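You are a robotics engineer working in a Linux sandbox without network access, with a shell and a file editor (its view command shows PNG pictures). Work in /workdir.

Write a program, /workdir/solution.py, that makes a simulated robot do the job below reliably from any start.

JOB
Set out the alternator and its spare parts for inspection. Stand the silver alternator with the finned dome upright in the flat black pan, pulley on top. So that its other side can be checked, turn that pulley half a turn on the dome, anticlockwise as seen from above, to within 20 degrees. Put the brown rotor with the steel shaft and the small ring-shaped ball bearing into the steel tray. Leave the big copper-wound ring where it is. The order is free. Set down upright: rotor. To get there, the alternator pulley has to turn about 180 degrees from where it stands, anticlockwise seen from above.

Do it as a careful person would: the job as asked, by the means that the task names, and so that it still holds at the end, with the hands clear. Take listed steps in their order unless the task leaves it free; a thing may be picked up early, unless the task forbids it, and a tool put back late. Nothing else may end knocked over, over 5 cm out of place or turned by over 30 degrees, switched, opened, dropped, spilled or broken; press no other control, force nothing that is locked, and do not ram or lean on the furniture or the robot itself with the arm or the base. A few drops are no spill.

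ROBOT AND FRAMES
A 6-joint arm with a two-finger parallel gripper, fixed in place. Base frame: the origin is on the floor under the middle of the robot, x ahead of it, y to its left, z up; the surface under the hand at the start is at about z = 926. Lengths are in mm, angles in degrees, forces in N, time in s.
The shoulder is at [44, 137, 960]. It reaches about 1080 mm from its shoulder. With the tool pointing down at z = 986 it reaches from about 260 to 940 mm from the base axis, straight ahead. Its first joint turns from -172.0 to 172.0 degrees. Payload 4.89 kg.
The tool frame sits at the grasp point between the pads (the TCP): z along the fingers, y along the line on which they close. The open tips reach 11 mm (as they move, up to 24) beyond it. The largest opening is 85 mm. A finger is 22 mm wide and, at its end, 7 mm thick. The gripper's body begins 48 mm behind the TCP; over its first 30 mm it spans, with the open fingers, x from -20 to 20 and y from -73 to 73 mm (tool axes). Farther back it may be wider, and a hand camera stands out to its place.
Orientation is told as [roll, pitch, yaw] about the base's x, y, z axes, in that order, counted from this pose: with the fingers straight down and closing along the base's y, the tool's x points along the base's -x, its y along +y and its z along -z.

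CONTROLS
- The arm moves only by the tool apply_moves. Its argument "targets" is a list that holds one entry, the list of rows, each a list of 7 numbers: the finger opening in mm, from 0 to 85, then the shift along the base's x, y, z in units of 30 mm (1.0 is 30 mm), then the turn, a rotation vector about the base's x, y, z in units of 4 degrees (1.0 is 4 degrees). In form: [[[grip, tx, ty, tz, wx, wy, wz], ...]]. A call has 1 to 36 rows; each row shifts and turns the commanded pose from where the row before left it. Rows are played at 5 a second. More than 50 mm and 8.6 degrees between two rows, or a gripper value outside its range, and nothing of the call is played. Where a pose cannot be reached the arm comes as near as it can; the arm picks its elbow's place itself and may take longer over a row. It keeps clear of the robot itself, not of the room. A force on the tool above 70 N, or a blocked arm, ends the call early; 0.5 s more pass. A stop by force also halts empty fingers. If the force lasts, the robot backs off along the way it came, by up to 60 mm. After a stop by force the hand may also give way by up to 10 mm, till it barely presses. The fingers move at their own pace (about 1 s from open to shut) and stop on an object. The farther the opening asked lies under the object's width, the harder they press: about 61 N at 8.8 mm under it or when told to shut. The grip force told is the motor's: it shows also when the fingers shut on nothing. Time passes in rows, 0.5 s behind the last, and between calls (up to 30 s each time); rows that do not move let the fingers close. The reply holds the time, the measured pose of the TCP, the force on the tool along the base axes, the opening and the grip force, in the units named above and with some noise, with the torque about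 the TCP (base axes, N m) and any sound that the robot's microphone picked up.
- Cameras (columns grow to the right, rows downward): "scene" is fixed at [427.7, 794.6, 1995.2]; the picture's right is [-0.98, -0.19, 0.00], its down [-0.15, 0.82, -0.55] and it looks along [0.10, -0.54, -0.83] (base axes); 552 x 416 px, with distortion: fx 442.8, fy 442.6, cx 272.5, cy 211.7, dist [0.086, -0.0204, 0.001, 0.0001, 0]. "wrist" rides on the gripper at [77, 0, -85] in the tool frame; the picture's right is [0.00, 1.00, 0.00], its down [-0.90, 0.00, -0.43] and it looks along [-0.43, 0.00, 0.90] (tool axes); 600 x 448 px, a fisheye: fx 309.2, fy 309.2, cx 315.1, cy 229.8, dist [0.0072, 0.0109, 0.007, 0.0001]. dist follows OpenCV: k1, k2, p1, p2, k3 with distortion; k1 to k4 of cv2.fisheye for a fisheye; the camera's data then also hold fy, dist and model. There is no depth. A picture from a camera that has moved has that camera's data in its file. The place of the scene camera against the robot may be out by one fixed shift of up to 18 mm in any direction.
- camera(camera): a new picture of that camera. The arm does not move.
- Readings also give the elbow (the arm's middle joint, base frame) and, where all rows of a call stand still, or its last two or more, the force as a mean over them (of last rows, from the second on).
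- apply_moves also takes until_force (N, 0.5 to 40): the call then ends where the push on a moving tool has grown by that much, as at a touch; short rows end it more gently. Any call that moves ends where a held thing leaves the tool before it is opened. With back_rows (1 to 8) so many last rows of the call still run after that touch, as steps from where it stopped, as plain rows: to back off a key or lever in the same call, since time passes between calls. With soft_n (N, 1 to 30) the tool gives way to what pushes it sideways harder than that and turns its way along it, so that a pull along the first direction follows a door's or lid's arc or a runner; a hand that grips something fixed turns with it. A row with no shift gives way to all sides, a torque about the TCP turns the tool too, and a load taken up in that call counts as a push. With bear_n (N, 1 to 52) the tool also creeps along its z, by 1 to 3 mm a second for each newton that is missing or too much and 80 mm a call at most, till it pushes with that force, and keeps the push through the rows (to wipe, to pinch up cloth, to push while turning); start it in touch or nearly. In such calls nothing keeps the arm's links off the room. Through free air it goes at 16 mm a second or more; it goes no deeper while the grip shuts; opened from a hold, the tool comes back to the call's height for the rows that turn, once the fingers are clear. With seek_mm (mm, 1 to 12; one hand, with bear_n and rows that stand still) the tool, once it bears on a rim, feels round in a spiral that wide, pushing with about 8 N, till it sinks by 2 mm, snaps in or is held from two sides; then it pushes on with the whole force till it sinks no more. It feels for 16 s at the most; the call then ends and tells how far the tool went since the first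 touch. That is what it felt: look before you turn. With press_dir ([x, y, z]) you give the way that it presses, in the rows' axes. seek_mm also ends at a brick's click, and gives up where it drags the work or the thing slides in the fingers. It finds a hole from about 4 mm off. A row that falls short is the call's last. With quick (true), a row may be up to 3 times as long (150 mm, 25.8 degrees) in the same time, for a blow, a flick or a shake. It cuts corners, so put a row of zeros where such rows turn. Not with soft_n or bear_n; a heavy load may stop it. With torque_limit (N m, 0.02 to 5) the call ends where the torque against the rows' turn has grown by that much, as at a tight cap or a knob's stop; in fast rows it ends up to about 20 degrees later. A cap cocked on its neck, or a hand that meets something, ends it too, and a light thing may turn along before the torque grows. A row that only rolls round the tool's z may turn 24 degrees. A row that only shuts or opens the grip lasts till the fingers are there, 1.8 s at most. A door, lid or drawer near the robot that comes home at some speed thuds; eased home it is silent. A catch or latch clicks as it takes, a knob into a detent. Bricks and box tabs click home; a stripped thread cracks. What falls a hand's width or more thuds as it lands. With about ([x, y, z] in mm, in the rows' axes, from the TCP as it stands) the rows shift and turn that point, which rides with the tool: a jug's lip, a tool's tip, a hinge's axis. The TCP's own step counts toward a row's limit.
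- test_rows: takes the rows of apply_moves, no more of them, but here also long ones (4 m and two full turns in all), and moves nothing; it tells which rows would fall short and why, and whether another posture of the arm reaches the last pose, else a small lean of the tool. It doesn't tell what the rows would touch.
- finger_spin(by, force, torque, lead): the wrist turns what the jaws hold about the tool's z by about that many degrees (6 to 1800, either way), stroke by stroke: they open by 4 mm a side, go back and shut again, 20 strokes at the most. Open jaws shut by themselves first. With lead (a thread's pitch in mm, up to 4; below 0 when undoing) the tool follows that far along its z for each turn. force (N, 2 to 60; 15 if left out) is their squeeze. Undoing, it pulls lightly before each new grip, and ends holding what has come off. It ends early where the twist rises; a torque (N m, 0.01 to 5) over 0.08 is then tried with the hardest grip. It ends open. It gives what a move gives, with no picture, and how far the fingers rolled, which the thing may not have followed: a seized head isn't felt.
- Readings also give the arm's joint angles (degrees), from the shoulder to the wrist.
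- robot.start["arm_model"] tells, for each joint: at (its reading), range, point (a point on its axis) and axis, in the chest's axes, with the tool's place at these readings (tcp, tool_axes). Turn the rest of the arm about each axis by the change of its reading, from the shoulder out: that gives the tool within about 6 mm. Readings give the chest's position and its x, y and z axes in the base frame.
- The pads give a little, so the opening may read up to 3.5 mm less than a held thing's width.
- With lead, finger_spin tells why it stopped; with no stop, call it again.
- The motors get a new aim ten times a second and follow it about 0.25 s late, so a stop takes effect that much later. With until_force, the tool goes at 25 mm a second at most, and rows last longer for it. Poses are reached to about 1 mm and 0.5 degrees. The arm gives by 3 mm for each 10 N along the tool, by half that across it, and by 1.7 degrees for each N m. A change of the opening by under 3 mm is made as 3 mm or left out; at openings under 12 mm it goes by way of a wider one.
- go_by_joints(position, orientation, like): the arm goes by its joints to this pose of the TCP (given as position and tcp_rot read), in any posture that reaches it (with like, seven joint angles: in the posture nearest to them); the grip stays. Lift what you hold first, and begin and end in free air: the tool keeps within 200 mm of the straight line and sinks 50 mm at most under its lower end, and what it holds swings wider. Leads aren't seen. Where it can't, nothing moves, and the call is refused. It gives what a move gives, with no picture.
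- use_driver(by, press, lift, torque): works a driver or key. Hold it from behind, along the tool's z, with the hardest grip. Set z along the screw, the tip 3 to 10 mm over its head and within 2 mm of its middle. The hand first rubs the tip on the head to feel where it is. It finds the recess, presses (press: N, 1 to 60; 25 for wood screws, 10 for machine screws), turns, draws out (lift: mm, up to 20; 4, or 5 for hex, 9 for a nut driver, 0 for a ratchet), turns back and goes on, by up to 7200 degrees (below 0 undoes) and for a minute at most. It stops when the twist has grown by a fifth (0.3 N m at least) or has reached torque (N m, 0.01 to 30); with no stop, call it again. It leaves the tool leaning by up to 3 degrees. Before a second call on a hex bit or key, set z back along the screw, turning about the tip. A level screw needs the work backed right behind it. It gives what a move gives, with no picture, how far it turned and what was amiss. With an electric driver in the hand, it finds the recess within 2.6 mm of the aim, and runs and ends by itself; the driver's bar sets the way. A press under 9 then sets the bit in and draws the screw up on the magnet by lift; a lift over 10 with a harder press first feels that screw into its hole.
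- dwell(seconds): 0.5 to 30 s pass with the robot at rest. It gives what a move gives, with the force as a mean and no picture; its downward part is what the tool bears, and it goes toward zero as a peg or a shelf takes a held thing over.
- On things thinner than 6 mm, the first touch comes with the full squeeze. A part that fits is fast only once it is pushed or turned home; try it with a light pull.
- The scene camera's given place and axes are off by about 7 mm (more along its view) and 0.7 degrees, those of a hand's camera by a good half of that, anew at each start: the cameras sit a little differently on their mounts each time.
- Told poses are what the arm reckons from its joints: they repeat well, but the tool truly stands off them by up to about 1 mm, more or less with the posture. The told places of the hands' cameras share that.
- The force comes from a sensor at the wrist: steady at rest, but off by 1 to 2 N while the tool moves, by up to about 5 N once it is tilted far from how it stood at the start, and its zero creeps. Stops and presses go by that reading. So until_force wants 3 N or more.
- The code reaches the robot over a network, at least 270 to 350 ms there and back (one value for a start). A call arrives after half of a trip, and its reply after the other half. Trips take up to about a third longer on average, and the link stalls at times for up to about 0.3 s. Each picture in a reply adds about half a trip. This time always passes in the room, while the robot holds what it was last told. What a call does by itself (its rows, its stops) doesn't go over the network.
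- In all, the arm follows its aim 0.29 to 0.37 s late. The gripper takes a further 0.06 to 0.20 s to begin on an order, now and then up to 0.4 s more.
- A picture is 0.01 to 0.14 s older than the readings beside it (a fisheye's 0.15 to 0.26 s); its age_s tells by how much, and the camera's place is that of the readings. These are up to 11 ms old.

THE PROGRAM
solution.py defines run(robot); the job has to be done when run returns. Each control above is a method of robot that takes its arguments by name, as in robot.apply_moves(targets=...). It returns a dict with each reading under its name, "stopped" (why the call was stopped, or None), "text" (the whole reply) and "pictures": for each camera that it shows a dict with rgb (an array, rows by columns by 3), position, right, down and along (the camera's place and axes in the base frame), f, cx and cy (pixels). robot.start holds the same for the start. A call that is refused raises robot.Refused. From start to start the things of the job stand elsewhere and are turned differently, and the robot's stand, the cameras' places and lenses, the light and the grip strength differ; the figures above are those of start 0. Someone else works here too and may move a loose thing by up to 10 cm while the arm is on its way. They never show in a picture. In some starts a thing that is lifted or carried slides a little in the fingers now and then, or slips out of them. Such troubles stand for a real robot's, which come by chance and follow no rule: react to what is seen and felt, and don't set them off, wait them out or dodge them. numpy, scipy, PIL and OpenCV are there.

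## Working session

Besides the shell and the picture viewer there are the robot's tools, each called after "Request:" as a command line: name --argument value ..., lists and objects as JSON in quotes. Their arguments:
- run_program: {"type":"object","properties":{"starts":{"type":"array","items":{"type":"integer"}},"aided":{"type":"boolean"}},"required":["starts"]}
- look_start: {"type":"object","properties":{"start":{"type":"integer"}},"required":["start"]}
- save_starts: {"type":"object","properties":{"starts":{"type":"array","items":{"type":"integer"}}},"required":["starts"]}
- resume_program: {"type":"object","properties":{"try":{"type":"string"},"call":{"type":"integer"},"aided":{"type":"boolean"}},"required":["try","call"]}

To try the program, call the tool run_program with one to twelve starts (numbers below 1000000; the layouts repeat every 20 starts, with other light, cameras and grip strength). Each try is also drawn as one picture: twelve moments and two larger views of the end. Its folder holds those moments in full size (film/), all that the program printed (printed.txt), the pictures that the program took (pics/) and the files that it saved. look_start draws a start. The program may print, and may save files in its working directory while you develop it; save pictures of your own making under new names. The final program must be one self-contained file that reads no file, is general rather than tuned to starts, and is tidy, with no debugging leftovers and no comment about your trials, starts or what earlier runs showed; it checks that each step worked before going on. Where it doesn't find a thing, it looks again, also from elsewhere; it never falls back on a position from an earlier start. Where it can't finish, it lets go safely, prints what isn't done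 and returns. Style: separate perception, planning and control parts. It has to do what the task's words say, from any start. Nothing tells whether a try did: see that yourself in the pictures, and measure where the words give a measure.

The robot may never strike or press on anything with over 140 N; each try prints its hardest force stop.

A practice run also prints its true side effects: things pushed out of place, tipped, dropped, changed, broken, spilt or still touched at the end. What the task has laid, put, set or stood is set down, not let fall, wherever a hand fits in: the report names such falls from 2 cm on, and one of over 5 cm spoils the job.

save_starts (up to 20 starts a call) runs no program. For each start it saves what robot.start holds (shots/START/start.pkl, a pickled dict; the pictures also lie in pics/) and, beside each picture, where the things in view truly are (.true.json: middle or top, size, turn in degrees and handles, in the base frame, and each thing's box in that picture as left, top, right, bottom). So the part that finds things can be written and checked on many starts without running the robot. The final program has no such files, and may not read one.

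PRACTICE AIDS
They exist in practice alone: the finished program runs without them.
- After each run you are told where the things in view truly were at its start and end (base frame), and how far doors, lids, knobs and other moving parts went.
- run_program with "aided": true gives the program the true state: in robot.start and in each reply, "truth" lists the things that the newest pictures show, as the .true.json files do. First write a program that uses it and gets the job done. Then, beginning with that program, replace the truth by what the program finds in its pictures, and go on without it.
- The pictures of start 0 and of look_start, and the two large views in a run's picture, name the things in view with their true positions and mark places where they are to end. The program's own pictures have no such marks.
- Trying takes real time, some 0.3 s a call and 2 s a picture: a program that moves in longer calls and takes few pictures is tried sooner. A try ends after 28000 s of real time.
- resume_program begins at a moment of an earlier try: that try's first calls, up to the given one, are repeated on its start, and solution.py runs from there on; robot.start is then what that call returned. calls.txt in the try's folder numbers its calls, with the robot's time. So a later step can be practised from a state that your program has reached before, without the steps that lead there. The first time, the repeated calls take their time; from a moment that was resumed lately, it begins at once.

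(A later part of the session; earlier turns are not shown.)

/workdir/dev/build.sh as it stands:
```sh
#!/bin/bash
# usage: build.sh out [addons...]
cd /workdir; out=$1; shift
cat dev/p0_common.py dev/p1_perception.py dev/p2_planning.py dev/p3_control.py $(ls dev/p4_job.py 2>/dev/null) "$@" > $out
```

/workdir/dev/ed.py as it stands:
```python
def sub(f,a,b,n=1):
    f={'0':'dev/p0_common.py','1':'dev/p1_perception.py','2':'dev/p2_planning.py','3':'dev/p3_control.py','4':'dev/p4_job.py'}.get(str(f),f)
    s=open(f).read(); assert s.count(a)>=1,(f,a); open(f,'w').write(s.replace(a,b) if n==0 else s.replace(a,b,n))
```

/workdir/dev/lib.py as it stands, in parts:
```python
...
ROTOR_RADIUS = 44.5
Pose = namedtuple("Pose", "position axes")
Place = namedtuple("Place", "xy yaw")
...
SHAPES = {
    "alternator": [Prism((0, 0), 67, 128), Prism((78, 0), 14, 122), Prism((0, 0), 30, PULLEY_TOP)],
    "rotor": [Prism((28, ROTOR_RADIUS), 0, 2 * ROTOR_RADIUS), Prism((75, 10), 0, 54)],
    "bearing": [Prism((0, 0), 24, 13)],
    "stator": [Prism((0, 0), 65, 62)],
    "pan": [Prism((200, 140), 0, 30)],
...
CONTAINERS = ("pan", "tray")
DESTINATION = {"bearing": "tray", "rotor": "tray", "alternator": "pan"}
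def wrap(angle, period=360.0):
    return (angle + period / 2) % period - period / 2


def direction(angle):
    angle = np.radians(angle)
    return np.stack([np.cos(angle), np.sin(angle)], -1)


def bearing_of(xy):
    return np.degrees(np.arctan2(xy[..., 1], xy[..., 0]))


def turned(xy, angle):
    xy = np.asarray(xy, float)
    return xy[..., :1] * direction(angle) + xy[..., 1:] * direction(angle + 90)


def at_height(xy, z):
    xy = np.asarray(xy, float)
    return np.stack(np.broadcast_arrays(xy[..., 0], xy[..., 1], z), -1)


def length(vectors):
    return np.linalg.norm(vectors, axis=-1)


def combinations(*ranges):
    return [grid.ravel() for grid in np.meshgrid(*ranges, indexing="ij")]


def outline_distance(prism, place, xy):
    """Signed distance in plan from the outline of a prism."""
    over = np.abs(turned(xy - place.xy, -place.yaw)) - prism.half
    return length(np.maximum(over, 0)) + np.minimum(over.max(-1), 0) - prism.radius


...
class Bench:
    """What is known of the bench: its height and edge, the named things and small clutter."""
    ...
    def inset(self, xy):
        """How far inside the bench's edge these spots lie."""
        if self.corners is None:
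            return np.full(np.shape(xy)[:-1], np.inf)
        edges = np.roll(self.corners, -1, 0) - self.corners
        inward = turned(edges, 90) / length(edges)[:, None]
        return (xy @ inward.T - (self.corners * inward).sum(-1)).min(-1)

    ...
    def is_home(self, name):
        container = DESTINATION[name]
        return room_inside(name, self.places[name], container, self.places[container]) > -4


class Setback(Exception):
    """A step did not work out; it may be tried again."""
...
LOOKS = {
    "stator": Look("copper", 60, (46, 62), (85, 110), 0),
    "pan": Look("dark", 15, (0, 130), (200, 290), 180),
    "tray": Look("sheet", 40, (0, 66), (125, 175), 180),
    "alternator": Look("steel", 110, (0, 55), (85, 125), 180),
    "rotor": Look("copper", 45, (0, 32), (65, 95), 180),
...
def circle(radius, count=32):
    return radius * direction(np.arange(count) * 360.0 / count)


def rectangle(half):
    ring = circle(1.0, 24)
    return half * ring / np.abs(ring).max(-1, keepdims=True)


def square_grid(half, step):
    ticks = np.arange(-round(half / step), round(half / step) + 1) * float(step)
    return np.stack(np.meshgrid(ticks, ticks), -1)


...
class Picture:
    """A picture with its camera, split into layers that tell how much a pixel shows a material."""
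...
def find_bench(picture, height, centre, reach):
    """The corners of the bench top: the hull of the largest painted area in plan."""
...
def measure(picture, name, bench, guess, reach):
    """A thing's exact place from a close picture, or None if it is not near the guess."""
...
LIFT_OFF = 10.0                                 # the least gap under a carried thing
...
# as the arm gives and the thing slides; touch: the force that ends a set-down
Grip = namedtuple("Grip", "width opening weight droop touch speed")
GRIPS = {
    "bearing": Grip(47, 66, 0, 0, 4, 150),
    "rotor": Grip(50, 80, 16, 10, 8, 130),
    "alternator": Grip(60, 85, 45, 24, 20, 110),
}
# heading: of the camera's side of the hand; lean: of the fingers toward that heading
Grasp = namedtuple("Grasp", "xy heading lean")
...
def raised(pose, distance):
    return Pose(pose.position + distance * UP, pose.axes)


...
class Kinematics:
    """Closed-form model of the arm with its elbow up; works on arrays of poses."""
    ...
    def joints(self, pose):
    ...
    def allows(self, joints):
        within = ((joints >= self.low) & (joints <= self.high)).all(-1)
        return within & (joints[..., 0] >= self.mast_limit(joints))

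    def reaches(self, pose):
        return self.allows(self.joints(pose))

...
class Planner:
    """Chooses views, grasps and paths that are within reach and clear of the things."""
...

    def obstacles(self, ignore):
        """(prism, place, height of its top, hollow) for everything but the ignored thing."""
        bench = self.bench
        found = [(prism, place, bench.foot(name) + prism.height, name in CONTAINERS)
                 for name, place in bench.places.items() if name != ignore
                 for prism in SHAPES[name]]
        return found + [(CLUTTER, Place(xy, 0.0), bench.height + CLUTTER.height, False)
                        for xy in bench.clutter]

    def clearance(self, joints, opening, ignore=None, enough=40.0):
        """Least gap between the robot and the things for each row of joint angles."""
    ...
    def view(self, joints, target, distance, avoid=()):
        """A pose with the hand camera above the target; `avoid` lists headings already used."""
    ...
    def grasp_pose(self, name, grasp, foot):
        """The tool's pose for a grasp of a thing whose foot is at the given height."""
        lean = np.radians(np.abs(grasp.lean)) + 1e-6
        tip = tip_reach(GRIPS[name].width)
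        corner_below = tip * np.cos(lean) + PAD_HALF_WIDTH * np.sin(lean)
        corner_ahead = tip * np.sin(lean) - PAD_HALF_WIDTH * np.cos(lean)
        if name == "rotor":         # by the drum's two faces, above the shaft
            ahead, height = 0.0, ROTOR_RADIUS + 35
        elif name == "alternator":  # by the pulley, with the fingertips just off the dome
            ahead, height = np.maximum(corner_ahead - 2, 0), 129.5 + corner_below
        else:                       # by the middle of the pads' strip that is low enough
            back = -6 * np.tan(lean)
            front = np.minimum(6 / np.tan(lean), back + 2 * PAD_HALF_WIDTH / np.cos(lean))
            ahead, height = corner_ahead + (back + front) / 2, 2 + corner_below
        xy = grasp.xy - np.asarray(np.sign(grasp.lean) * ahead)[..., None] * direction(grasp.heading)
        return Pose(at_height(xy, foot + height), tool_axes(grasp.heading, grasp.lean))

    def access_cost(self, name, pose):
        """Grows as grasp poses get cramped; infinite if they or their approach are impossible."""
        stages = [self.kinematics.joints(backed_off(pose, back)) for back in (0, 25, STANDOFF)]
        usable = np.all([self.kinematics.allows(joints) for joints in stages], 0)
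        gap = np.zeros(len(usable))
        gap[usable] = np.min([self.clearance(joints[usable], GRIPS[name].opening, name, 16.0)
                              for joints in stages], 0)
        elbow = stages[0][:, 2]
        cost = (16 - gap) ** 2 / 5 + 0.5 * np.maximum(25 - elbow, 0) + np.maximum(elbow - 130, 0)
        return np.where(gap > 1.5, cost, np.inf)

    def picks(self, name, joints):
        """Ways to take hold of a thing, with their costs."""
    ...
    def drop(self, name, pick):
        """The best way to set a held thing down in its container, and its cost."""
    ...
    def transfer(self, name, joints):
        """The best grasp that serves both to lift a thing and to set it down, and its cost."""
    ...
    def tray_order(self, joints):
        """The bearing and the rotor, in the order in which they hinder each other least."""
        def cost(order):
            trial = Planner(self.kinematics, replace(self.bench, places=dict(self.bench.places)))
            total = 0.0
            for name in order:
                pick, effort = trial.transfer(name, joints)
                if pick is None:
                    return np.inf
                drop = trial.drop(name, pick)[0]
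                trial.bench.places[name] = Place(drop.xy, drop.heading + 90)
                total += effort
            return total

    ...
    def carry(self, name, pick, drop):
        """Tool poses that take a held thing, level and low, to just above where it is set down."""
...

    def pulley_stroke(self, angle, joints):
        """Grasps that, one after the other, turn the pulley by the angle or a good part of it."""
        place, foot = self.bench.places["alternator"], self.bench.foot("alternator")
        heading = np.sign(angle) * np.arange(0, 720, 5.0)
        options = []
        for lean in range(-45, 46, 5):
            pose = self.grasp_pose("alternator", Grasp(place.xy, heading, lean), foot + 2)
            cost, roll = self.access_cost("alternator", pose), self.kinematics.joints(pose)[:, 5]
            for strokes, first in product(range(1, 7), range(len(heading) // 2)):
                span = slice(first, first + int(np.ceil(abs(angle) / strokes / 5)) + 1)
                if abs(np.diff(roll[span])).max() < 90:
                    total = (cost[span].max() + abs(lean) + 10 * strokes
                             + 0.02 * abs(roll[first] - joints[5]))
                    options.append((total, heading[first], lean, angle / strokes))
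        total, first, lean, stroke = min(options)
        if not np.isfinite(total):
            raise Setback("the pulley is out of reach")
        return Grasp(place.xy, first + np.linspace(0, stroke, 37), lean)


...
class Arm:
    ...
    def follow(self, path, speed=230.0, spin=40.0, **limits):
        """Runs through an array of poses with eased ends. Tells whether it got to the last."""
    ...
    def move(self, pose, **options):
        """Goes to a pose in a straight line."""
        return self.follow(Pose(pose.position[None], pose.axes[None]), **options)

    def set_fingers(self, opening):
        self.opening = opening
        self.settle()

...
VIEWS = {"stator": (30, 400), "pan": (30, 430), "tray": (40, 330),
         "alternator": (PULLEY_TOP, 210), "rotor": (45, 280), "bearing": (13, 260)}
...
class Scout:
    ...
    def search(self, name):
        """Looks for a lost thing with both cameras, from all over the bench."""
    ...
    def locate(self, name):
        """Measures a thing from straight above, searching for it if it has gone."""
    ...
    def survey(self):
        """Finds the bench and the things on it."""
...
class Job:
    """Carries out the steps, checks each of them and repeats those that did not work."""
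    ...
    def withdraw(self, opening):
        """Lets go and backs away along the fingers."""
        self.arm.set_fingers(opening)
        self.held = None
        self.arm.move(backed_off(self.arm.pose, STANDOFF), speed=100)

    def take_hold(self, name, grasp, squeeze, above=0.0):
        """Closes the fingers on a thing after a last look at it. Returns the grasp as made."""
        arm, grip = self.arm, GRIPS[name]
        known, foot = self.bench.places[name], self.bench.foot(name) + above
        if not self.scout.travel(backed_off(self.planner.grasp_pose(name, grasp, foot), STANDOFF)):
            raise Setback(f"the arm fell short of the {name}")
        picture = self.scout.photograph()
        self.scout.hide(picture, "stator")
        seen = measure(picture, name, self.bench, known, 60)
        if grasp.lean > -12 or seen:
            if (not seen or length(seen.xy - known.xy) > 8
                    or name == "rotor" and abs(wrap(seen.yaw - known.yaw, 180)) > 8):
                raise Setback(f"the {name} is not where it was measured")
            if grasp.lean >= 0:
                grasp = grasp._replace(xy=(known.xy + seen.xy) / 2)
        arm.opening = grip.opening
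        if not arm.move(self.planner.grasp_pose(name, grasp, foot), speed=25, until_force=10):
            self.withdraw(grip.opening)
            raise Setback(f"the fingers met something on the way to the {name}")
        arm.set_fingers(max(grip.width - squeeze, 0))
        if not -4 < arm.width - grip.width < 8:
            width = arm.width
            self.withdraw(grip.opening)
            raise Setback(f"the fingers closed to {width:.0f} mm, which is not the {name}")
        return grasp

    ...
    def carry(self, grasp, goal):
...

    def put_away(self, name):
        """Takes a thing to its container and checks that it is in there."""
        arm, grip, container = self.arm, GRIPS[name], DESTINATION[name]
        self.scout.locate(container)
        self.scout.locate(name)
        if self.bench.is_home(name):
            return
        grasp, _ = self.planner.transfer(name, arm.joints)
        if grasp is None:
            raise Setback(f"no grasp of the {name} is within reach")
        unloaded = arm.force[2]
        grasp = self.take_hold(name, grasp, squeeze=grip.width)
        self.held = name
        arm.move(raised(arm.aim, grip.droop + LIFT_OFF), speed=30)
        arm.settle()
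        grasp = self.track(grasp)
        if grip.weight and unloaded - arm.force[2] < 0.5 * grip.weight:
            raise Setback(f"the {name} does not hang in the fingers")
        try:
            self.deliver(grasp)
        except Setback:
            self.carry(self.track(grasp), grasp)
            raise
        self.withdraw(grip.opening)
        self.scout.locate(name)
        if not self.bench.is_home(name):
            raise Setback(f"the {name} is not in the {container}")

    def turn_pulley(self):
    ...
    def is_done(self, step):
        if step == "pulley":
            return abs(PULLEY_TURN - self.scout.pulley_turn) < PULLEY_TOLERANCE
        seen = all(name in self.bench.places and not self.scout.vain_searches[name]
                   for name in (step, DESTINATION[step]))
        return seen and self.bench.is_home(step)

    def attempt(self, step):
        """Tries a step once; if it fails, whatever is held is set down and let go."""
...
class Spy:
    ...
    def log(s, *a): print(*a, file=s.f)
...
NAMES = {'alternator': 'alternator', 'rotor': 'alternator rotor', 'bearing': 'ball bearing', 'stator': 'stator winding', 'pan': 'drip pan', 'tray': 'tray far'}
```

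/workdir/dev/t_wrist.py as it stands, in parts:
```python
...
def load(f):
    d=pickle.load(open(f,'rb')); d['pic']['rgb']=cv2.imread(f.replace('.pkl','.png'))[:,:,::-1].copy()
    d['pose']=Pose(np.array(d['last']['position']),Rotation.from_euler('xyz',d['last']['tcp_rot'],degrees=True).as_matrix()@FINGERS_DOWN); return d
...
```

```bash
cd /workdir && cat > dev/t_layout.py <<'EOF'
import sys,glob,re; sys.path.insert(0,'/workdir/dev')
from lib import *
L={}
for f in sorted(glob.glob('runs/0*/log.txt')):
    s=int(re.search(r'start(\d+)',f).group(1))
    T={}
    for l in open(f):
        m=re.match(r'\s+TRUE (.*?) (\[.*\])',l)
        if m and m.group(1) not in T: T[m.group(1)]=eval(m.group(2))
    if len(T)>=len(L.get(s%20,{})): L[s%20]=T
pickle.dump(L,open('dev/layouts2.pkl','wb'))
for s in sorted(L):
    T=L[s]; d=pickle.load(open(f'shots/{s}/start.pkl','rb')); pic=Picture(d['pictures']['scene'])
    h=T['alternator'][2]-64; C=find_bench(pic,h,np.array([60,0.]),1400)
    e=np.roll(C,-1,0)-C; B=Bench(corners=C)
    (cx,cy),(w,hh),a=cv2.minAreaRect(C)
    if w<hh: a+=90
    if direction(a+90)@(np.array([cx,cy])-(60,0))<0: a+=180
    out=[]
    for n,m in NAMES.items():
        if m in T:
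            p=np.array(T[m][:2])-(60,0); q=turned(p,-a); out.append('%s %5d %4d r%4d y%4d'%(n[:3],q[0],q[1],length(p),wrap(T[m][3]-a,180)))
        else: out.append(' '*25)
    print('%2d a%4d edge %3d'%(s,wrap(a),turned(C-(60,0),-a)[:,1].min()),' | '.join(out))
print(set(k for T in L.values() for k in T))
EOF
python dev/t_layout.py
```

```text
 0 a -85 edge 268 alt  -331  356 r 486 y -84 | rot   -60  339 r 344 y  47 | bea   227  641 r 680 y  77 | sta    92  536 r 544 y   0 | pan  -315  878 r 933 y -18 | tra   187  910 r 929 y  72
 1 a-136 edge 329 alt   295  897 r 945 y -57 | rot    -8  929 r 929 y   0 | bea  -331  789 r 856 y -39 | sta  -102  798 r 805 y  -1 | pan   245  504 r 560 y  -3 | tra  -216  494 r 539 y  84
 2 a -86 edge 231 alt  -359  380 r 523 y -72 | rot    22  436 r 437 y  64 | bea   349  521 r 627 y -27 | sta   232  497 r 549 y  -4 | pan  -174  839 r 857 y  89 | tra   221  841 r 870 y  25
 3 a-136 edge 305 alt   314  819 r 878 y  83 | rot   114  885 r 892 y -48 | bea  -191  869 r 890 y  28 | sta   -72  785 r 788 y  -1 | pan   473  465 r 664 y  -8 | tra   -57  465 r 469 y  52
 4 a-143 edge 397 alt   225  964 r 990 y -89 | rot   -26  935 r 935 y  57 | bea  -358  739 r 821 y -47 | sta  -231  874 r 905 y   1 | pan   342  563 r 659 y  -2 | tra  -144  524 r 544 y   5
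 5 a -94 edge 161 alt  -345  356 r 496 y -76 | rot  -102  404 r 417 y  69 | bea   349  578 r 675 y   8 | sta   194  478 r 516 y   0 | pan  -196  851 r 874 y  70 | tra   322  780 r 844 y  71
 6 a-130 edge 394 alt   363  901 r 972 y -71 | rot   -63  918 r 920 y  10 | bea  -430  678 r 802 y -79 | sta  -267  804 r 847 y   0 | pan   159  523 r 547 y  -5 | tra  -224  494 r 543 y  26
 7 a-129 edge 323 alt   139  895 r 906 y  33 | rot  -226  864 r 894 y -22 | bea  -725  543 r 906 y -79 | sta  -465  735 r 870 y   0 | pan    81  455 r 463 y  11 | tra  -504  491 r 704 y  -1
 8 a -87 edge 229 alt  -549  439 r 704 y -39 | rot  -120  360 r 380 y -26 | bea   182  342 r 388 y -36 | sta    97  522 r 531 y  -2 | pan  -244  794 r 831 y  61 | tra   191  827 r 849 y  73
 9 a-137 edge 398 alt   398  855 r 943 y  24 | rot   -33  965 r 965 y   8 | bea  -140  715 r 729 y -35 | sta  -253  789 r 829 y   0 | pan   146  528 r 548 y   0 | tra  -239  506 r 560 y  -2
10 a -93 edge 366 alt   522  905 r1045 y -55 | rot   171  572 r 597 y  -4 | bea  -152  797 r 811 y  -1 | sta    -2  784 r 784 y   0 | pan   440  540 r 697 y -84 | tra  -115  473 r 487 y   1
11 a-134 edge 382 alt   275  807 r 853 y  11 | rot    75  820 r 824 y -64 | bea  -425  746 r 859 y -47 | sta  -115  814 r 823 y   0 | pan   396  515 r 650 y   3 | tra   -94  516 r 525 y -65
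12 a-130 edge 391 alt   239 1016 r1044 y -87 | rot   -13  844 r 845 y  40 | bea  -228  693 r 730 y -75 | sta  -250  804 r 842 y   0 | pan   148  544 r 564 y   0 | tra  -229  471 r 523 y  20
13 a-136 edge 412 alt   214  847 r 874 y  -7 | rot   -42  766 r 767 y  83 | bea  -195  619 r 650 y -89 | sta  -256  781 r 822 y   0 | pan   145  526 r 546 y   0 | tra  -362  510 r 626 y  -3
14 a-134 edge 399 alt   184  953 r 970 y  46 | rot   -85  819 r 823 y  76 | bea  -424  987 r1074 y  13 | sta  -304  828 r 883 y   0 | pan    21  530 r 531 y  -2 | tra  -365  508 r 626 y  59
15 a-174 edge 321 alt    45  957 r 959 y  32 | rot  -248  858 r 893 y  -1 | bea  -454  859 r 972 y -74 | sta  -406  749 r 852 y   0 | pan  -137  522 r 540 y -83 | tra  -426  426 r 602 y  79
16 a-135 edge 395 alt   245  949 r 980 y  57 | rot     3  888 r 888 y   7 | bea  -399  835 r 925 y  31 | sta  -224  753 r 785 y  -2 | pan   359  527 r 638 y -81 | tra  -284  475 r 553 y  -2
17 a-139 edge 389 alt   346  848 r 916 y  -4 | rot   -80 1009 r1012 y   2 | bea  -418  786 r 890 y  -6 | sta  -257  825 r 864 y  -1 | pan   379  504 r 631 y  -3 | tra  -192  529 r 562 y  85
18 a-140 edge 289 alt    62  997 r 999 y -58 | rot  -123  792 r 801 y  -4 | bea  -484  877 r1002 y  84 | sta  -318  762 r 825 y   0 | pan    58  497 r 500 y  -3 | tra  -457  421 r 621 y -40
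19 a-133 edge 391 alt   249  969 r1001 y -59 | rot   -49  859 r 860 y -32 | bea  -430  937 r1031 y  67 | sta  -220  815 r 844 y   0 | pan   204  529 r 568 y   8 | tra  -243  518 r 573 y -15
{'steel parts tray', 'bench four top drawer', 'valve cover', 'alternator rotor', 'bench four third drawer', 'drip pan', 'bench two vise jaw', 'valve cover oil cap', 'stator winding', 'relay', 'bench two vise screw handle', 'ball bearing', 'tray far', 'breather pipe', 'alternator pulley', 'alternator'}
```

```bash
cd /workdir && grep -h -o "stopped in row.*" runs/011_*/log.txt | sed 's/row [0-9]*/row N/' | cut -c1-420 | sort | uniq -c | sort -rn | head; grep -h -o "\['.*" runs/011_*/log.txt | sed 's/[0-9.]\+/N/g' | cut -c1-300 | sort | uniq -c | sort -rn | head -20; grep -c . runs/011_start14/calls.txt; sed -n 1,5p runs/011_start14/calls.txt | cut -c1-300
```

```text
     71 stopped in row N: the force on the tool changed by as much as was asked; the commanded pose now lies on the row's line, as far along as the tool got 
      4 stopped in row N: the held thing left the tool; the commanded pose is now the measured one 
132
1 8.9 s apply_moves
2 10.6 s apply_moves
3 10.9 s camera
4 15.3 s apply_moves
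5 16.8 s apply_moves
```

```bash
cd /workdir && python - <<'EOF'
import sys; sys.path.insert(0,'dev')
from ed import sub
sub(4,'''        now = grasp._replace(heading=arm.heading)
        shift = arm.pose.position - self.planner.grasp_pose(name, now, 0.0).position
''','''        now = grasp._replace(heading=bearing_of(arm.aim.axes[:, 0]))
        shift = arm.aim.position - self.planner.grasp_pose(name, now, 0.0).position
''')
sub(4,'''        """Lowers the held thing until it bears on something."""
        depth = self.arm.aim.position[2] - self.bench.height
        self.arm.move(raised(self.arm.aim, -depth), speed=20, until_force=GRIPS[self.held].touch)
''','''        """Lowers the held thing until it goes no deeper; a jolt in the fingers also ends a move."""
        arm = self.arm
        for _ in range(5):
            before = arm.pose.position[2]
            down = raised(arm.aim, self.bench.height - arm.aim.position[2])
            arm.move(down, speed=20, until_force=GRIPS[self.held].touch)
            if before - arm.pose.position[2] < 4 or not self.is_holding():
                return
''')
sub(4,'''    def track(self, grasp):''','''    def is_holding(self):
        return self.arm.width > GRIPS[self.held].width - 10

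    def track(self, grasp):''')
sub(4,'''        if arm.width < GRIPS[name].width - 8:
''','''        if not self.is_holding():
''')
sub(4,'''                if self.arm.width > GRIPS[self.held].width - 15:
''','''                if self.is_holding():
''')
sub(2,'''        cost[~self.kinematics.reaches(raised(pose, GRIPS[name].droop + LIFT_OFF))] = np.inf
        return Grasp(place.xy, heading, lean), cost + 0.02 * abs(roll - joints[5])
''','''        cost += 2 * np.maximum(14 - lifted[:, 2], 0) + 0.02 * abs(lifted[:, 5] - joints[5])
        return Grasp(place.xy, heading, lean), np.where(self.kinematics.allows(lifted), cost, np.inf)
''')
sub(2,'''        roll = self.kinematics.joints(pose)[:, 5]
        cost = self.access_cost(name, pose) + np.maximum(lean''','''        lifted = self.kinematics.joints(raised(pose, GRIPS[name].droop + LIFT_OFF))
        cost = self.access_cost(name, pose) + np.maximum(lean''')
sub(2,'''            feet = np.where(reached, levels, -np.inf).max(0)
''','''            reached[0, 0] = True
            feet = np.where(reached, levels, -np.inf).max(0)
''')
EOF
dev/build.sh dev/lib.py dev/dbg.py
cat > dev/t_rand.py <<'EOF'
import sys; sys.path.insert(0,'/workdir/dev')
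from lib import *
L=pickle.load(open('dev/layouts2.pkl','rb'))
SIDEB=(0,2,5,8)
try: F=pickle.load(open('dev/frames.pkl','rb'))
except Exception:
    F={}
    for s,T in L.items():
        d=pickle.load(open(f'shots/{s}/start.pkl','rb')); pic=Picture(d['pictures']['scene'])
        h=T['alternator'][2]-64; C=find_bench(pic,h,np.array([60,0.]),1400)
        (cx,cy),(w,hh),a=cv2.minAreaRect(C)
        if w<hh: a+=90
        if direction(a+90)@(np.array([cx,cy])-(60,0))<0: a+=180
        F[s]=dict(a=a,C=C,h=h,edge=turned(C-(60,0),-a)[:,1].min(),start={k:v for k,v in d.items() if k!='pictures'})
    pickle.dump(F,open('dev/frames.pkl','wb'))
def rel(s,m):
    q=lambda m: turned(np.array(L[s][m][:2])-(60,0),-F[s]['a'])
    return q(m)-(q('stator winding')[0],F[s]['edge'])
def outline(n,p):
    pts=[]
    for pr in SHAPES[n]:
        for sx in np.linspace(-1,1,9):
            for sy in np.linspace(-1,1,9): pts.append(np.array(pr.half)*(sx,sy)+circle(pr.radius+1e-3,8))
    return p.xy+turned(np.vstack(pts),p.yaw)
def layout(seed):
    r=np.random.default_rng(seed); s=int(r.integers(20)); f=F[s]; T=L[s]
    same=[k for k in L if (k in SIDEB)==(s in SIDEB)]
    B=Bench(f['h'],{},corners=f['C']); B.places['stator']=Place(np.array(T['stator winding'][:2]),0.)
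    cl=[]
    if 'relay' in T: cl+=[np.array(T['relay'][:2])+square_grid(9,9).reshape(-1,2)]
    if 'breather pipe' in T: cl+=[np.array(T['breather pipe'][:2])+np.linspace(-90,90,12)[:,None]*direction(T['breather pipe'][3])]
    if cl: B.clutter=np.vstack(cl)
    for n in ('pan','tray','alternator','rotor','bearing'):
        m=NAMES[n]
        for _ in range(2000):
            d=rel(r.choice(same),m)-rel(s,m)+r.normal(0,1,2)*((60,15) if n in CONTAINERS else (60,50))
            p=Place(np.array(T[m][:2])+turned(d,f['a']),r.uniform(-180,180))
            o=outline(n,p)
            if not 330<length(p.xy-(60,0))<(940 if n in CONTAINERS else 1075): continue
            if B.inset(p.xy)<70: continue
            if len(B.clutter) and length(o[:,None]-B.clutter).min()<25: continue
            if any(outline_distance(pr,pl,o).min()<18 for k,pl in B.places.items() for pr in SHAPES[k]): continue
            break
        B.places[n]=p
    return s,B,f['start']
if __name__=='__main__':
  for seed in eval(sys.argv[1]):
    s,B,d=layout(seed); K=Kinematics(d); P=Planner(K,B)
    q=np.delete(d['joint angles'],2); out=[]; t0=time.time(); bad=False
    def desc(n): p=B.places[n]; v=p.xy-(60,0); return '%s(r%d b%d y%d)'%(n[:3],length(v),bearing_of(v),wrap(p.yaw-bearing_of(v),180))
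    for n in LOOKS:
        try: P.view(q,at_height(B.places[n].xy,B.height+VIEWS[n][0]),VIEWS[n][1])
        except Setback: out+=['NOVIEW',desc(n)]; bad=True
    for n in P.tray_order(q)+['alternator']:
        g,c=P.transfer(n,q)
        if g is None:
            out+=['| NONE',desc(n),desc(DESTINATION[n]),'picks',np.isfinite(P.picks(n,q)[1]).sum()]; bad=True; continue
        dr,c2=P.drop(n,g)
        out+=['|',n[:3],g.lean,round(c-c2),round(c2)]
        B.places[n]=Place(dr.xy,dr.heading+90)
    try: st=P.pulley_stroke(180,q); out+=['| st',st.lean,np.ptp(st.heading)]
    except Setback: out+=['NOSTROKE']; bad=True
    print('BAD' if bad else 'ok',seed,s,*out,round(time.time()-t0,1),flush=True)
EOF
export OMP_NUM_THREADS=1 OPENBLAS_NUM_THREADS=1
(timeout 560 python dev/t_rand.py 'range(0,150)' > /tmp/r0.txt 2>&1 & timeout 560 python dev/t_rand.py 'range(150,300)' > /tmp/r1.txt 2>&1; wait); cat /tmp/r0.txt /tmp/r1.txt | grep -c ^ok; cat /tmp/r0.txt /tmp/r1.txt | grep -v ^ok
```

```text
72
BAD 4 14 | bea 48 59 3 | NONE rot(r1043 b-33 y28) tra(r618 b-8 y70) picks 0 | alt 36 40 0 | st 0 180.0 1.9
BAD 12 12 | bea 0 0 2 | NONE rot(r1056 b-41 y15) tra(r615 b-5 y47) picks 0 | alt 42 47 0 | st 0 180.0 3.5
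BAD 26 17 | bea 0 0 3 | NONE rot(r964 b-44 y-3) tra(r652 b-13 y-28) picks 0 | alt 48 54 1 | st 0 180.0 3.4
BAD 38 4 | bea 0 0 2 | NONE rot(r982 b-57 y5) tra(r573 b-23 y-71) picks 0 | alt 18 19 0 | st 0 180.0 3.8
BAD 168 7 | bea 0 0 4 | NONE rot(r990 b-13 y-4) tra(r774 b14 y-70) picks 0 | alt 28 32 0 | st 0 180.0 3.7
```

```bash
cd /workdir && tail -n 4 /tmp/r0.txt /tmp/r1.txt; cat /tmp/r0.txt /tmp/r1.txt | awk '{print $NF}' | sort -n | tail -5
```

```text
==> /tmp/r0.txt <==
ok 35 2 | bea 0 0 2 | rot 26 29 5 | alt 0 0 4 | st 0 180.0 23.5
ok 36 7 | bea 4 6 3 | rot 22 24 1 | alt 18 22 0 | st 0 180.0 13.7
ok 37 3 | bea 0 0 3 | rot 0 1 2 | alt 12 14 0 | st 0 180.0 21.8
BAD 38 4 | bea 0 0 2 | NONE rot(r982 b-57 y5) tra(r573 b-23 y-71) picks 0 | alt 18 19 0 | st 0 180.0 3.8

==> /tmp/r1.txt <==
ok 184 7 | bea 2 3 1 | rot 20 25 2 | alt 16 18 0 | st 0 180.0 14.8
ok 185 5 | bea 0 0 4 | rot 0 0 3 | alt 0 0 1 | st -5 90.0 15.1
ok 186 0 | bea -4 7 7 | rot 24 25 6 | alt 16 18 8 | st -20 90.0 29.0
ok 187 11 | bea 22 26 2 | rot 8 11 1 | alt 44 46 0 | st 0 180.0 15.6
23.5
29.0
29.8
30.0
33.2
```

```bash
cd /workdir && python - <<'EOF'
import sys; sys.path.insert(0,'dev')
from ed import sub
sub(2,'''Grip = namedtuple("Grip", "width opening weight droop touch speed")
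GRIPS = {
    "bearing": Grip(47, 66, 0, 0, 4, 150),
    "rotor": Grip(50, 80, 16, 10, 8, 130),
    "alternator": Grip(60, 85, 45, 24, 20, 110),
}''','''Grip = namedtuple("Grip", "thing width opening weight droop touch speed")
GRIPS = {
    "bearing": Grip("bearing", 47, 66, 0, 0, 4, 150),
    "rotor": Grip("rotor", 50, 80, 16, 10, 8, 130),
    "shaft": Grip("rotor", 17, 60, 0, 0, 30, 25),
    "alternator": Grip("alternator", 60, 85, 45, 24, 20, 110),
}''')
sub(2,'''        elif name == "alternator":  # by the pulley''','''        elif name == "shaft":       # by the end that points at the hand
            ahead, height = 58.0, ROTOR_RADIUS + 6
        elif name == "alternator":  # by the pulley''')
sub(2,'''        gap = np.zeros(len(usable))
        gap[usable] = np.min([self.clearance(joints[usable], GRIPS[name].opening, name, 16.0)
''','''        grip, gap = GRIPS[name], np.zeros(len(usable))
        gap[usable] = np.min([self.clearance(joints[usable], grip.opening, grip.thing, 16.0)
''')
sub(2,'''    def obstacles(self, ignore):''','''    def supposing(self, name, place):
        """A planner for the bench as it would be with one thing moved."""
        places = {**self.bench.places, name: place}
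        return Planner(self.kinematics, replace(self.bench, places=places))

    def obstacles(self, ignore):''')
sub(2,'''            trial = Planner(self.kinematics, replace(self.bench, places=dict(self.bench.places)))
            total = 0.0
''','''            trial, total = self, 0.0
''')
sub(2,'''                trial.bench.places[name] = Place(drop.xy, drop.heading + 90)
''','''                trial = trial.supposing(name, Place(drop.xy, drop.heading + 90))
''')
sub(2,'''    def pulley_stroke(self, angle, joints):''','''    def slides_freely(self, way, yaws):
        """Tells if the rotor can go this way over the bench without meeting anything."""
        outline = np.vstack([rectangle(prism.half) for prism in SHAPES["rotor"]])
        points = way[:, None] + turned(outline, yaws[:, None])
        gaps = self.bench.inset(points) - 30
        for prism, place, _, hollow in self.obstacles("rotor"):
            distance = outline_distance(prism, place, points)
            gaps = np.minimum(gaps, abs(distance) if hollow else distance)
        return gaps.min() > min(10, gaps[0].min() - 0.5)

    def rotor_slide(self, joints):
        """Grasps of the shaft that, one after the other, slide the rotor to where it can be lifted."""
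        place, foot = self.bench.places["rotor"], self.bench.foot("rotor")
        outward = bearing_of(place.xy - self.kinematics.base[:2])
        heading = outward + wrap(place.yaw - outward, 180)
        steps, share = np.arange(-200, 201, 40), np.linspace(0, 1, 21)
        x, y, turn = combinations(steps, steps, np.arange(-60, 61, 20))
        effort = 0.2 * np.hypot(x, y) + 0.4 * abs(turn)
        best, least = None, np.inf
        for i in np.argsort(effort)[1:]:
            way, headings = place.xy + share[:, None] * (x[i], y[i]), heading + share * turn[i]
            if effort[i] >= least or not self.slides_freely(way, headings):
                continue
            trial = self.supposing("rotor", Place(way[-1], headings[-1]))
            cost = effort[i] + trial.picks("rotor", joints)[1].min()
            for lean in range(0, 61, 10) if cost < least else ():
                grasps = Grasp(way, headings, lean)
                cramp = self.access_cost("shaft", self.grasp_pose("shaft", grasps, foot)).max()
                if cost + cramp + 0.2 * lean < least:
                    best, least = grasps, cost + cramp + 0.2 * lean
        if best is None:
            raise Setback("the rotor cannot be drawn nearer")
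        return best

    def pulley_stroke(self, angle, joints):''')

sub(4,'''        known, foot = self.bench.places[name], self.bench.foot(name) + above
''','''        known, foot = self.bench.places[grip.thing], self.bench.foot(grip.thing) + above
''')
sub(4,'''        seen = measure(picture, name, self.bench, known, 60)''','''        seen = measure(picture, grip.thing, self.bench, known, 60)''')
sub(4,'''or name == "rotor" and abs(wrap(seen''','''or grip.thing == "rotor" and abs(wrap(seen''')
sub(4,'''    def put_away(self, name):
        """Takes a thing to its container and checks that it is in there."""
        arm, grip, container = self.arm, GRIPS[name], DESTINATION[name]
        self.scout.locate(container)
        self.scout.locate(name)
        if self.bench.is_home(name):
            return
        grasp, _ =''','''    def transport(self, name):
        """Takes a thing to its container and checks that it is in there."""
        arm, grip = self.arm, GRIPS[name]
        grasp, _ =''')
sub(4,'''            raise Setback(f"the {name} is not in the {container}")
''','''            raise Setback(f"the {name} is not in the {DESTINATION[name]}")

    def slide_rotor(self):
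        """Draws the rotor nearer by the end of its shaft."""
        grip, grasps = GRIPS["shaft"], self.planner.rotor_slide(self.arm.joints)
        self.take_hold("shaft", Grasp(grasps.xy[0], grasps.heading[0], grasps.lean), squeeze=9)
        path = self.planner.grasp_pose("shaft", grasps, self.bench.foot("rotor"))
        self.arm.follow(path, speed=grip.speed, spin=12, until_force=grip.touch)
        self.withdraw(grip.opening)

    def make_way_for_rotor(self):
        """Moves the bearing out of the tray's middle, or else brings the rotor within reach."""
        bench = self.bench
        if self.is_done("bearing") and length(bench.places["bearing"].xy - bench.places["tray"].xy) < 60:
            self.scout.locate("bearing")
            self.transport("bearing")
        else:
            self.slide_rotor()
        self.scout.locate("rotor")

    def put_away(self, name):
        self.scout.locate(DESTINATION[name])
        self.scout.locate(name)
        if not self.bench.is_home(name):
            if name == "rotor" and self.planner.transfer(name, self.arm.joints)[0] is None:
                self.make_way_for_rotor()
            self.transport(name)
''')
sub('dev/t_rand.py','''        if g is None:
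''','''        if g is None and n=='rotor':
            try:
                sl=P.rotor_slide(q); out+=['| SLIDE',desc(n),sl.lean,round(length(sl.xy[-1]-sl.xy[0])),round(sl.heading[-1]-sl.heading[0])]
                B.places[n]=Place(sl.xy[-1],sl.heading[-1]); out+=[desc(n)]; g,c=P.transfer(n,q)
            except Setback: pass
        if g is None:
''')
EOF
dev/build.sh dev/lib.py dev/dbg.py; export OMP_NUM_THREADS=1 OPENBLAS_NUM_THREADS=1; python dev/t_rand.py '[4,12,26,38,168]'; python -m cProfile -s cumtime dev/t_rand.py '[35,36]' | head -40
```

```text
ok 4 14 | bea 48 59 3 | SLIDE rot(r1043 b-33 y28) 40 200 0 rot(r843 b-33 y27) | rot -2 4 3 | alt 36 40 0 | st 0 180.0 8.6
ok 12 12 | bea 0 0 2 | SLIDE rot(r1056 b-41 y15) 40 226 0 rot(r830 b-41 y14) | rot 0 2 3 | alt 42 47 0 | st 0 180.0 11.2
ok 26 17 | bea 0 0 3 | SLIDE rot(r964 b-44 y-3) 10 144 0 rot(r823 b-42 y-5) | rot 0 0 1 | alt 48 54 1 | st 0 180.0 17.6
ok 38 4 | bea 0 0 2 | SLIDE rot(r982 b-57 y5) 20 144 0 rot(r838 b-57 y5) | rot 4 4 2 | alt 18 19 0 | st 0 180.0 8.2
ok 168 7 | bea 0 0 4 | SLIDE rot(r990 b-13 y-4) 20 204 0 rot(r809 b-19 y1) | rot 0 1 2 | alt 28 32 0 | st 0 180.0 20.7
ok 35 2 | bea 0 0 2 | rot 26 29 5 | alt 0 0 4 | st 0 180.0 23.6
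ok 36 7 | bea 4 6 3 | rot 22 24 1 | alt 18 22 0 | st 0 180.0 12.7
         4710135 function calls (4694016 primitive calls) in 36.615 seconds

   Ordered by: cumulative time

   ncalls  tottime  percall  cumtime  percall filename:lineno(function)
    396/1    0.003    0.000   36.623   36.623 {built-in method builtins.exec}
        1    0.001    0.001   36.623   36.623 t_rand.py:1(<module>)
       14    0.010    0.001   34.014    2.430 lib.py:840(transfer)
      390    0.044    0.000   33.186    0.085 lib.py:778(access_cost)
     1219    6.382    0.005   32.941    0.027 lib.py:694(clearance)
        2    0.000    0.000   31.666   15.833 lib.py:853(tray_order)
        4    0.001    0.000   31.666    7.917 lib.py:855(cost)
      338    0.065    0.000   29.978    0.089 lib.py:805(drop)
   224097   18.690    0.000   18.690    0.000 {method 'reduce' of 'numpy.ufunc' objects}
    50403    3.360    0.000   16.852    0.000 lib.py:80(outline_distance)
   116247    0.040    0.000   12.844    0.000 {method 'max' of 'numpy.ndarray' objects}
   116247    0.023    0.000   12.804    0.000 _methods.py:41(_amax)
    90039    0.060    0.000    6.338    0.000 lib.py:72(length)
    90039    0.882    0.000    6.270    0.000 _linalg.py:2623(norm)
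       14    0.001    0.000    5.457    0.390 lib.py:789(picks)
    51200    3.272    0.000    3.968    0.000 lib.py:62(turned)
     2396    0.465    0.000    1.663    0.001 lib.py:621(joints)
   113241    0.762    0.000    1.177    0.000 lib.py:53(direction)
       57    0.002    0.000    0.753    0.013 __init__.py:1(<module>)
      375    0.001    0.000    0.725    0.002 lib.py:651(reaches)
   161757    0.575    0.000    0.679    0.000 shape_base.py:380(stack)
        2    0.050    0.025    0.404    0.202 lib.py:945(pulley_stroke)
     1256    0.025    0.000    0.399    0.000 lib.py:685(obstacles)
     1219    0.145    0.000    0.391    0.000 lib.py:654(forward)
    12078    0.005    0.000    0.388    0.000 {method 'sum' of 'numpy.ndarray' objects}
    12078    0.003    0.000    0.383    0.000 _methods.py:49(_sum)
     7167    0.009    0.000    0.379    0.000 lib.py:111(ground)
      876    0.022    0.000    0.378    0.000 lib.py:758(grasp_pose)
     9341    0.005    0.000    0.365    0.000 lib.py:118(foot)
       37    0.002    0.000    0.326    0.009 lib.py:886(carry)
     6945    0.115    0.000    0.305    0.000 numeric.py:1556(cross)
    490/1    0.001    0.000    0.284    0.284 <frozen importlib._bootstrap>:1349(_find_and_load)
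    489/1    0.001    0.000    0.284    0.284 <frozen importlib._bootstrap>:1304(_find_and_load_unlocked)
```

```bash
cd /workdir && python - <<'EOF'
import sys; sys.path.insert(0,'dev')
from ed import sub
sub(0,'''    return np.linalg.norm(vectors, axis=-1)''','''    return np.sqrt(np.einsum("...i,...i", vectors, vectors))''')
sub(0,'''def outline_distance(prism, place, xy):
    """Signed distance in plan from the outline of a prism."""
    over = np.abs(turned(xy - place.xy, -place.yaw)) - prism.half
    return length(np.maximum(over, 0)) + np.minimum(over.max(-1), 0) - prism.radius
''','''def corner_distance(a, b):
    """Signed distance from a square corner, given those from its two sides."""
    return np.hypot(np.maximum(a, 0), np.maximum(b, 0)) + np.minimum(np.maximum(a, b), 0)


def outline_distance(prism, place, xy):
    """Signed distance in plan from the outline of a prism."""
    over = np.abs(turned(xy - place.xy, -place.yaw)) - prism.half
    return corner_distance(over[..., 0], over[..., 1]) - prism.radius
''')
sub(2,'''            over = np.stack([flat, points[:, 2] - top], -1)
            distance = length(np.maximum(over, 0)) + np.minimum(over.max(-1), 0)
''','''            distance = corner_distance(flat, points[:, 2] - top)
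''')
EOF
cat > dev/scen.py <<'EOF'

# ---- scenarios (development only)
LAY = {(390,358):0,(461,-856):1,(417,383):2,(399,-810):3,(446,-912):4,(441,318):5,(510,-862):6,(665,-675):7}
def layout_id(spy):
    c = spy.T['alternator']['centre'][:2]
    return min(ALTS, key=lambda s: length(np.subtract(ALTS[s], c)))
def push_rotor(job, r, rel):
    job.scout.locate('rotor'); P = job.planner; p = job.bench.places['rotor']; b = P.kinematics.base[:2]
    out = bearing_of(p.xy - b); h = out + wrap(p.yaw - out, 180); sh = np.linspace(0, 1, 21)
    g = Grasp(p.xy + sh[:, None] * (b + r * direction(out) - p.xy), h + sh * (out + rel - h), 40)
    job.take_hold('shaft', Grasp(g.xy[0], g.heading[0], g.lean), squeeze=9)
    job.arm.follow(P.grasp_pose('shaft', g, job.bench.height), speed=25, spin=12, until_force=30)
    job.withdraw(60); job.bench.places['rotor'] = Place(g.xy[-1], g.heading[-1])
def let_fall(job, name, inside):
    def deliver(grasp):
        P = job.planner; goal = P.drop(name, grasp)[0]; path = P.carry(name, grasp, goal); c = DESTINATION[name]
        off = grasp.xy - path.position[0, :2]
        k = np.argmax(outline_distance(SHAPES[c][0], job.bench.places[c], path.position[:, :2] + off) < -inside) + 1
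        job.arm.move(Pose(path.position[0], path.axes[0]), speed=60)
        job.arm.follow(Pose(path.position[:k], path.axes[:k]), speed=110)
        job.arm.set_fingers(85); job.arm.width = 0
        del job.deliver
        raise Setback('TEST FALL')
    job.deliver = deliver
def scenario_work(self):
    spy = self.arm.robot; what, *args = SCEN[layout_id(spy)]
    print('SCENARIO', what, args)
    self.scout.survey()
    if what == 'far': push_rotor(self, *args); steps = ['rotor']
    if what == 'middle':
        P = self.planner
        def drop(name, pick):
            g, c = Planner.drop(P, name, pick)
            return (g._replace(xy=self.bench.places['tray'].xy + args[0]) if g else g), c
        P.drop = drop; self.attempt('bearing')
        if not self.is_done('bearing'): self.attempt('bearing')
        del P.drop; steps = ['rotor']
    if what == 'fall':
        let_fall(self, *args); steps = {'rotor': ['bearing', 'rotor'], 'bearing': ['bearing'], 'alternator': ['alternator', 'pulley']}[args[0]]
    for step, _ in product(steps, range(4)):
        if not self.is_done(step): self.attempt(step)
Job.work = scenario_work
EOF
python - <<'EOF'
import pickle
L=pickle.load(open('/workdir/dev/layouts2.pkl','rb'))
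open('/workdir/dev/scen.py','a').write('ALTS = %r\n'%{s:T['alternator'][:2] for s,T in L.items()})
EOF
cat > dev/scen1.py <<'EOF'
SCEN = {4:('far',1040,5), 14:('far',990,-10), 1:('middle',(0,0)), 7:('fall','alternator',20), 3:('fall','rotor',10), 6:('fall','alternator',-25)}
EOF
dev/build.sh dev/lib.py dev/dbg.py; dev/build.sh solution.py dev/dbg.py dev/dbgrun.py dev/scen.py dev/scen1.py; cat dev/dbgrun.py | head -3; export OMP_NUM_THREADS=1; python dev/t_rand.py '[35,36]'
```

```text
def run(robot):
    spy = Spy(robot); job = Job(spy); sc = job.scout
    import builtins
ok 35 2 | bea 0 0 2 | rot 26 29 5 | alt 0 0 4 | st 0 180.0 12.9
ok 36 7 | bea 4 6 3 | rot 22 24 1 | alt 18 22 0 | st 0 180.0 6.3
```

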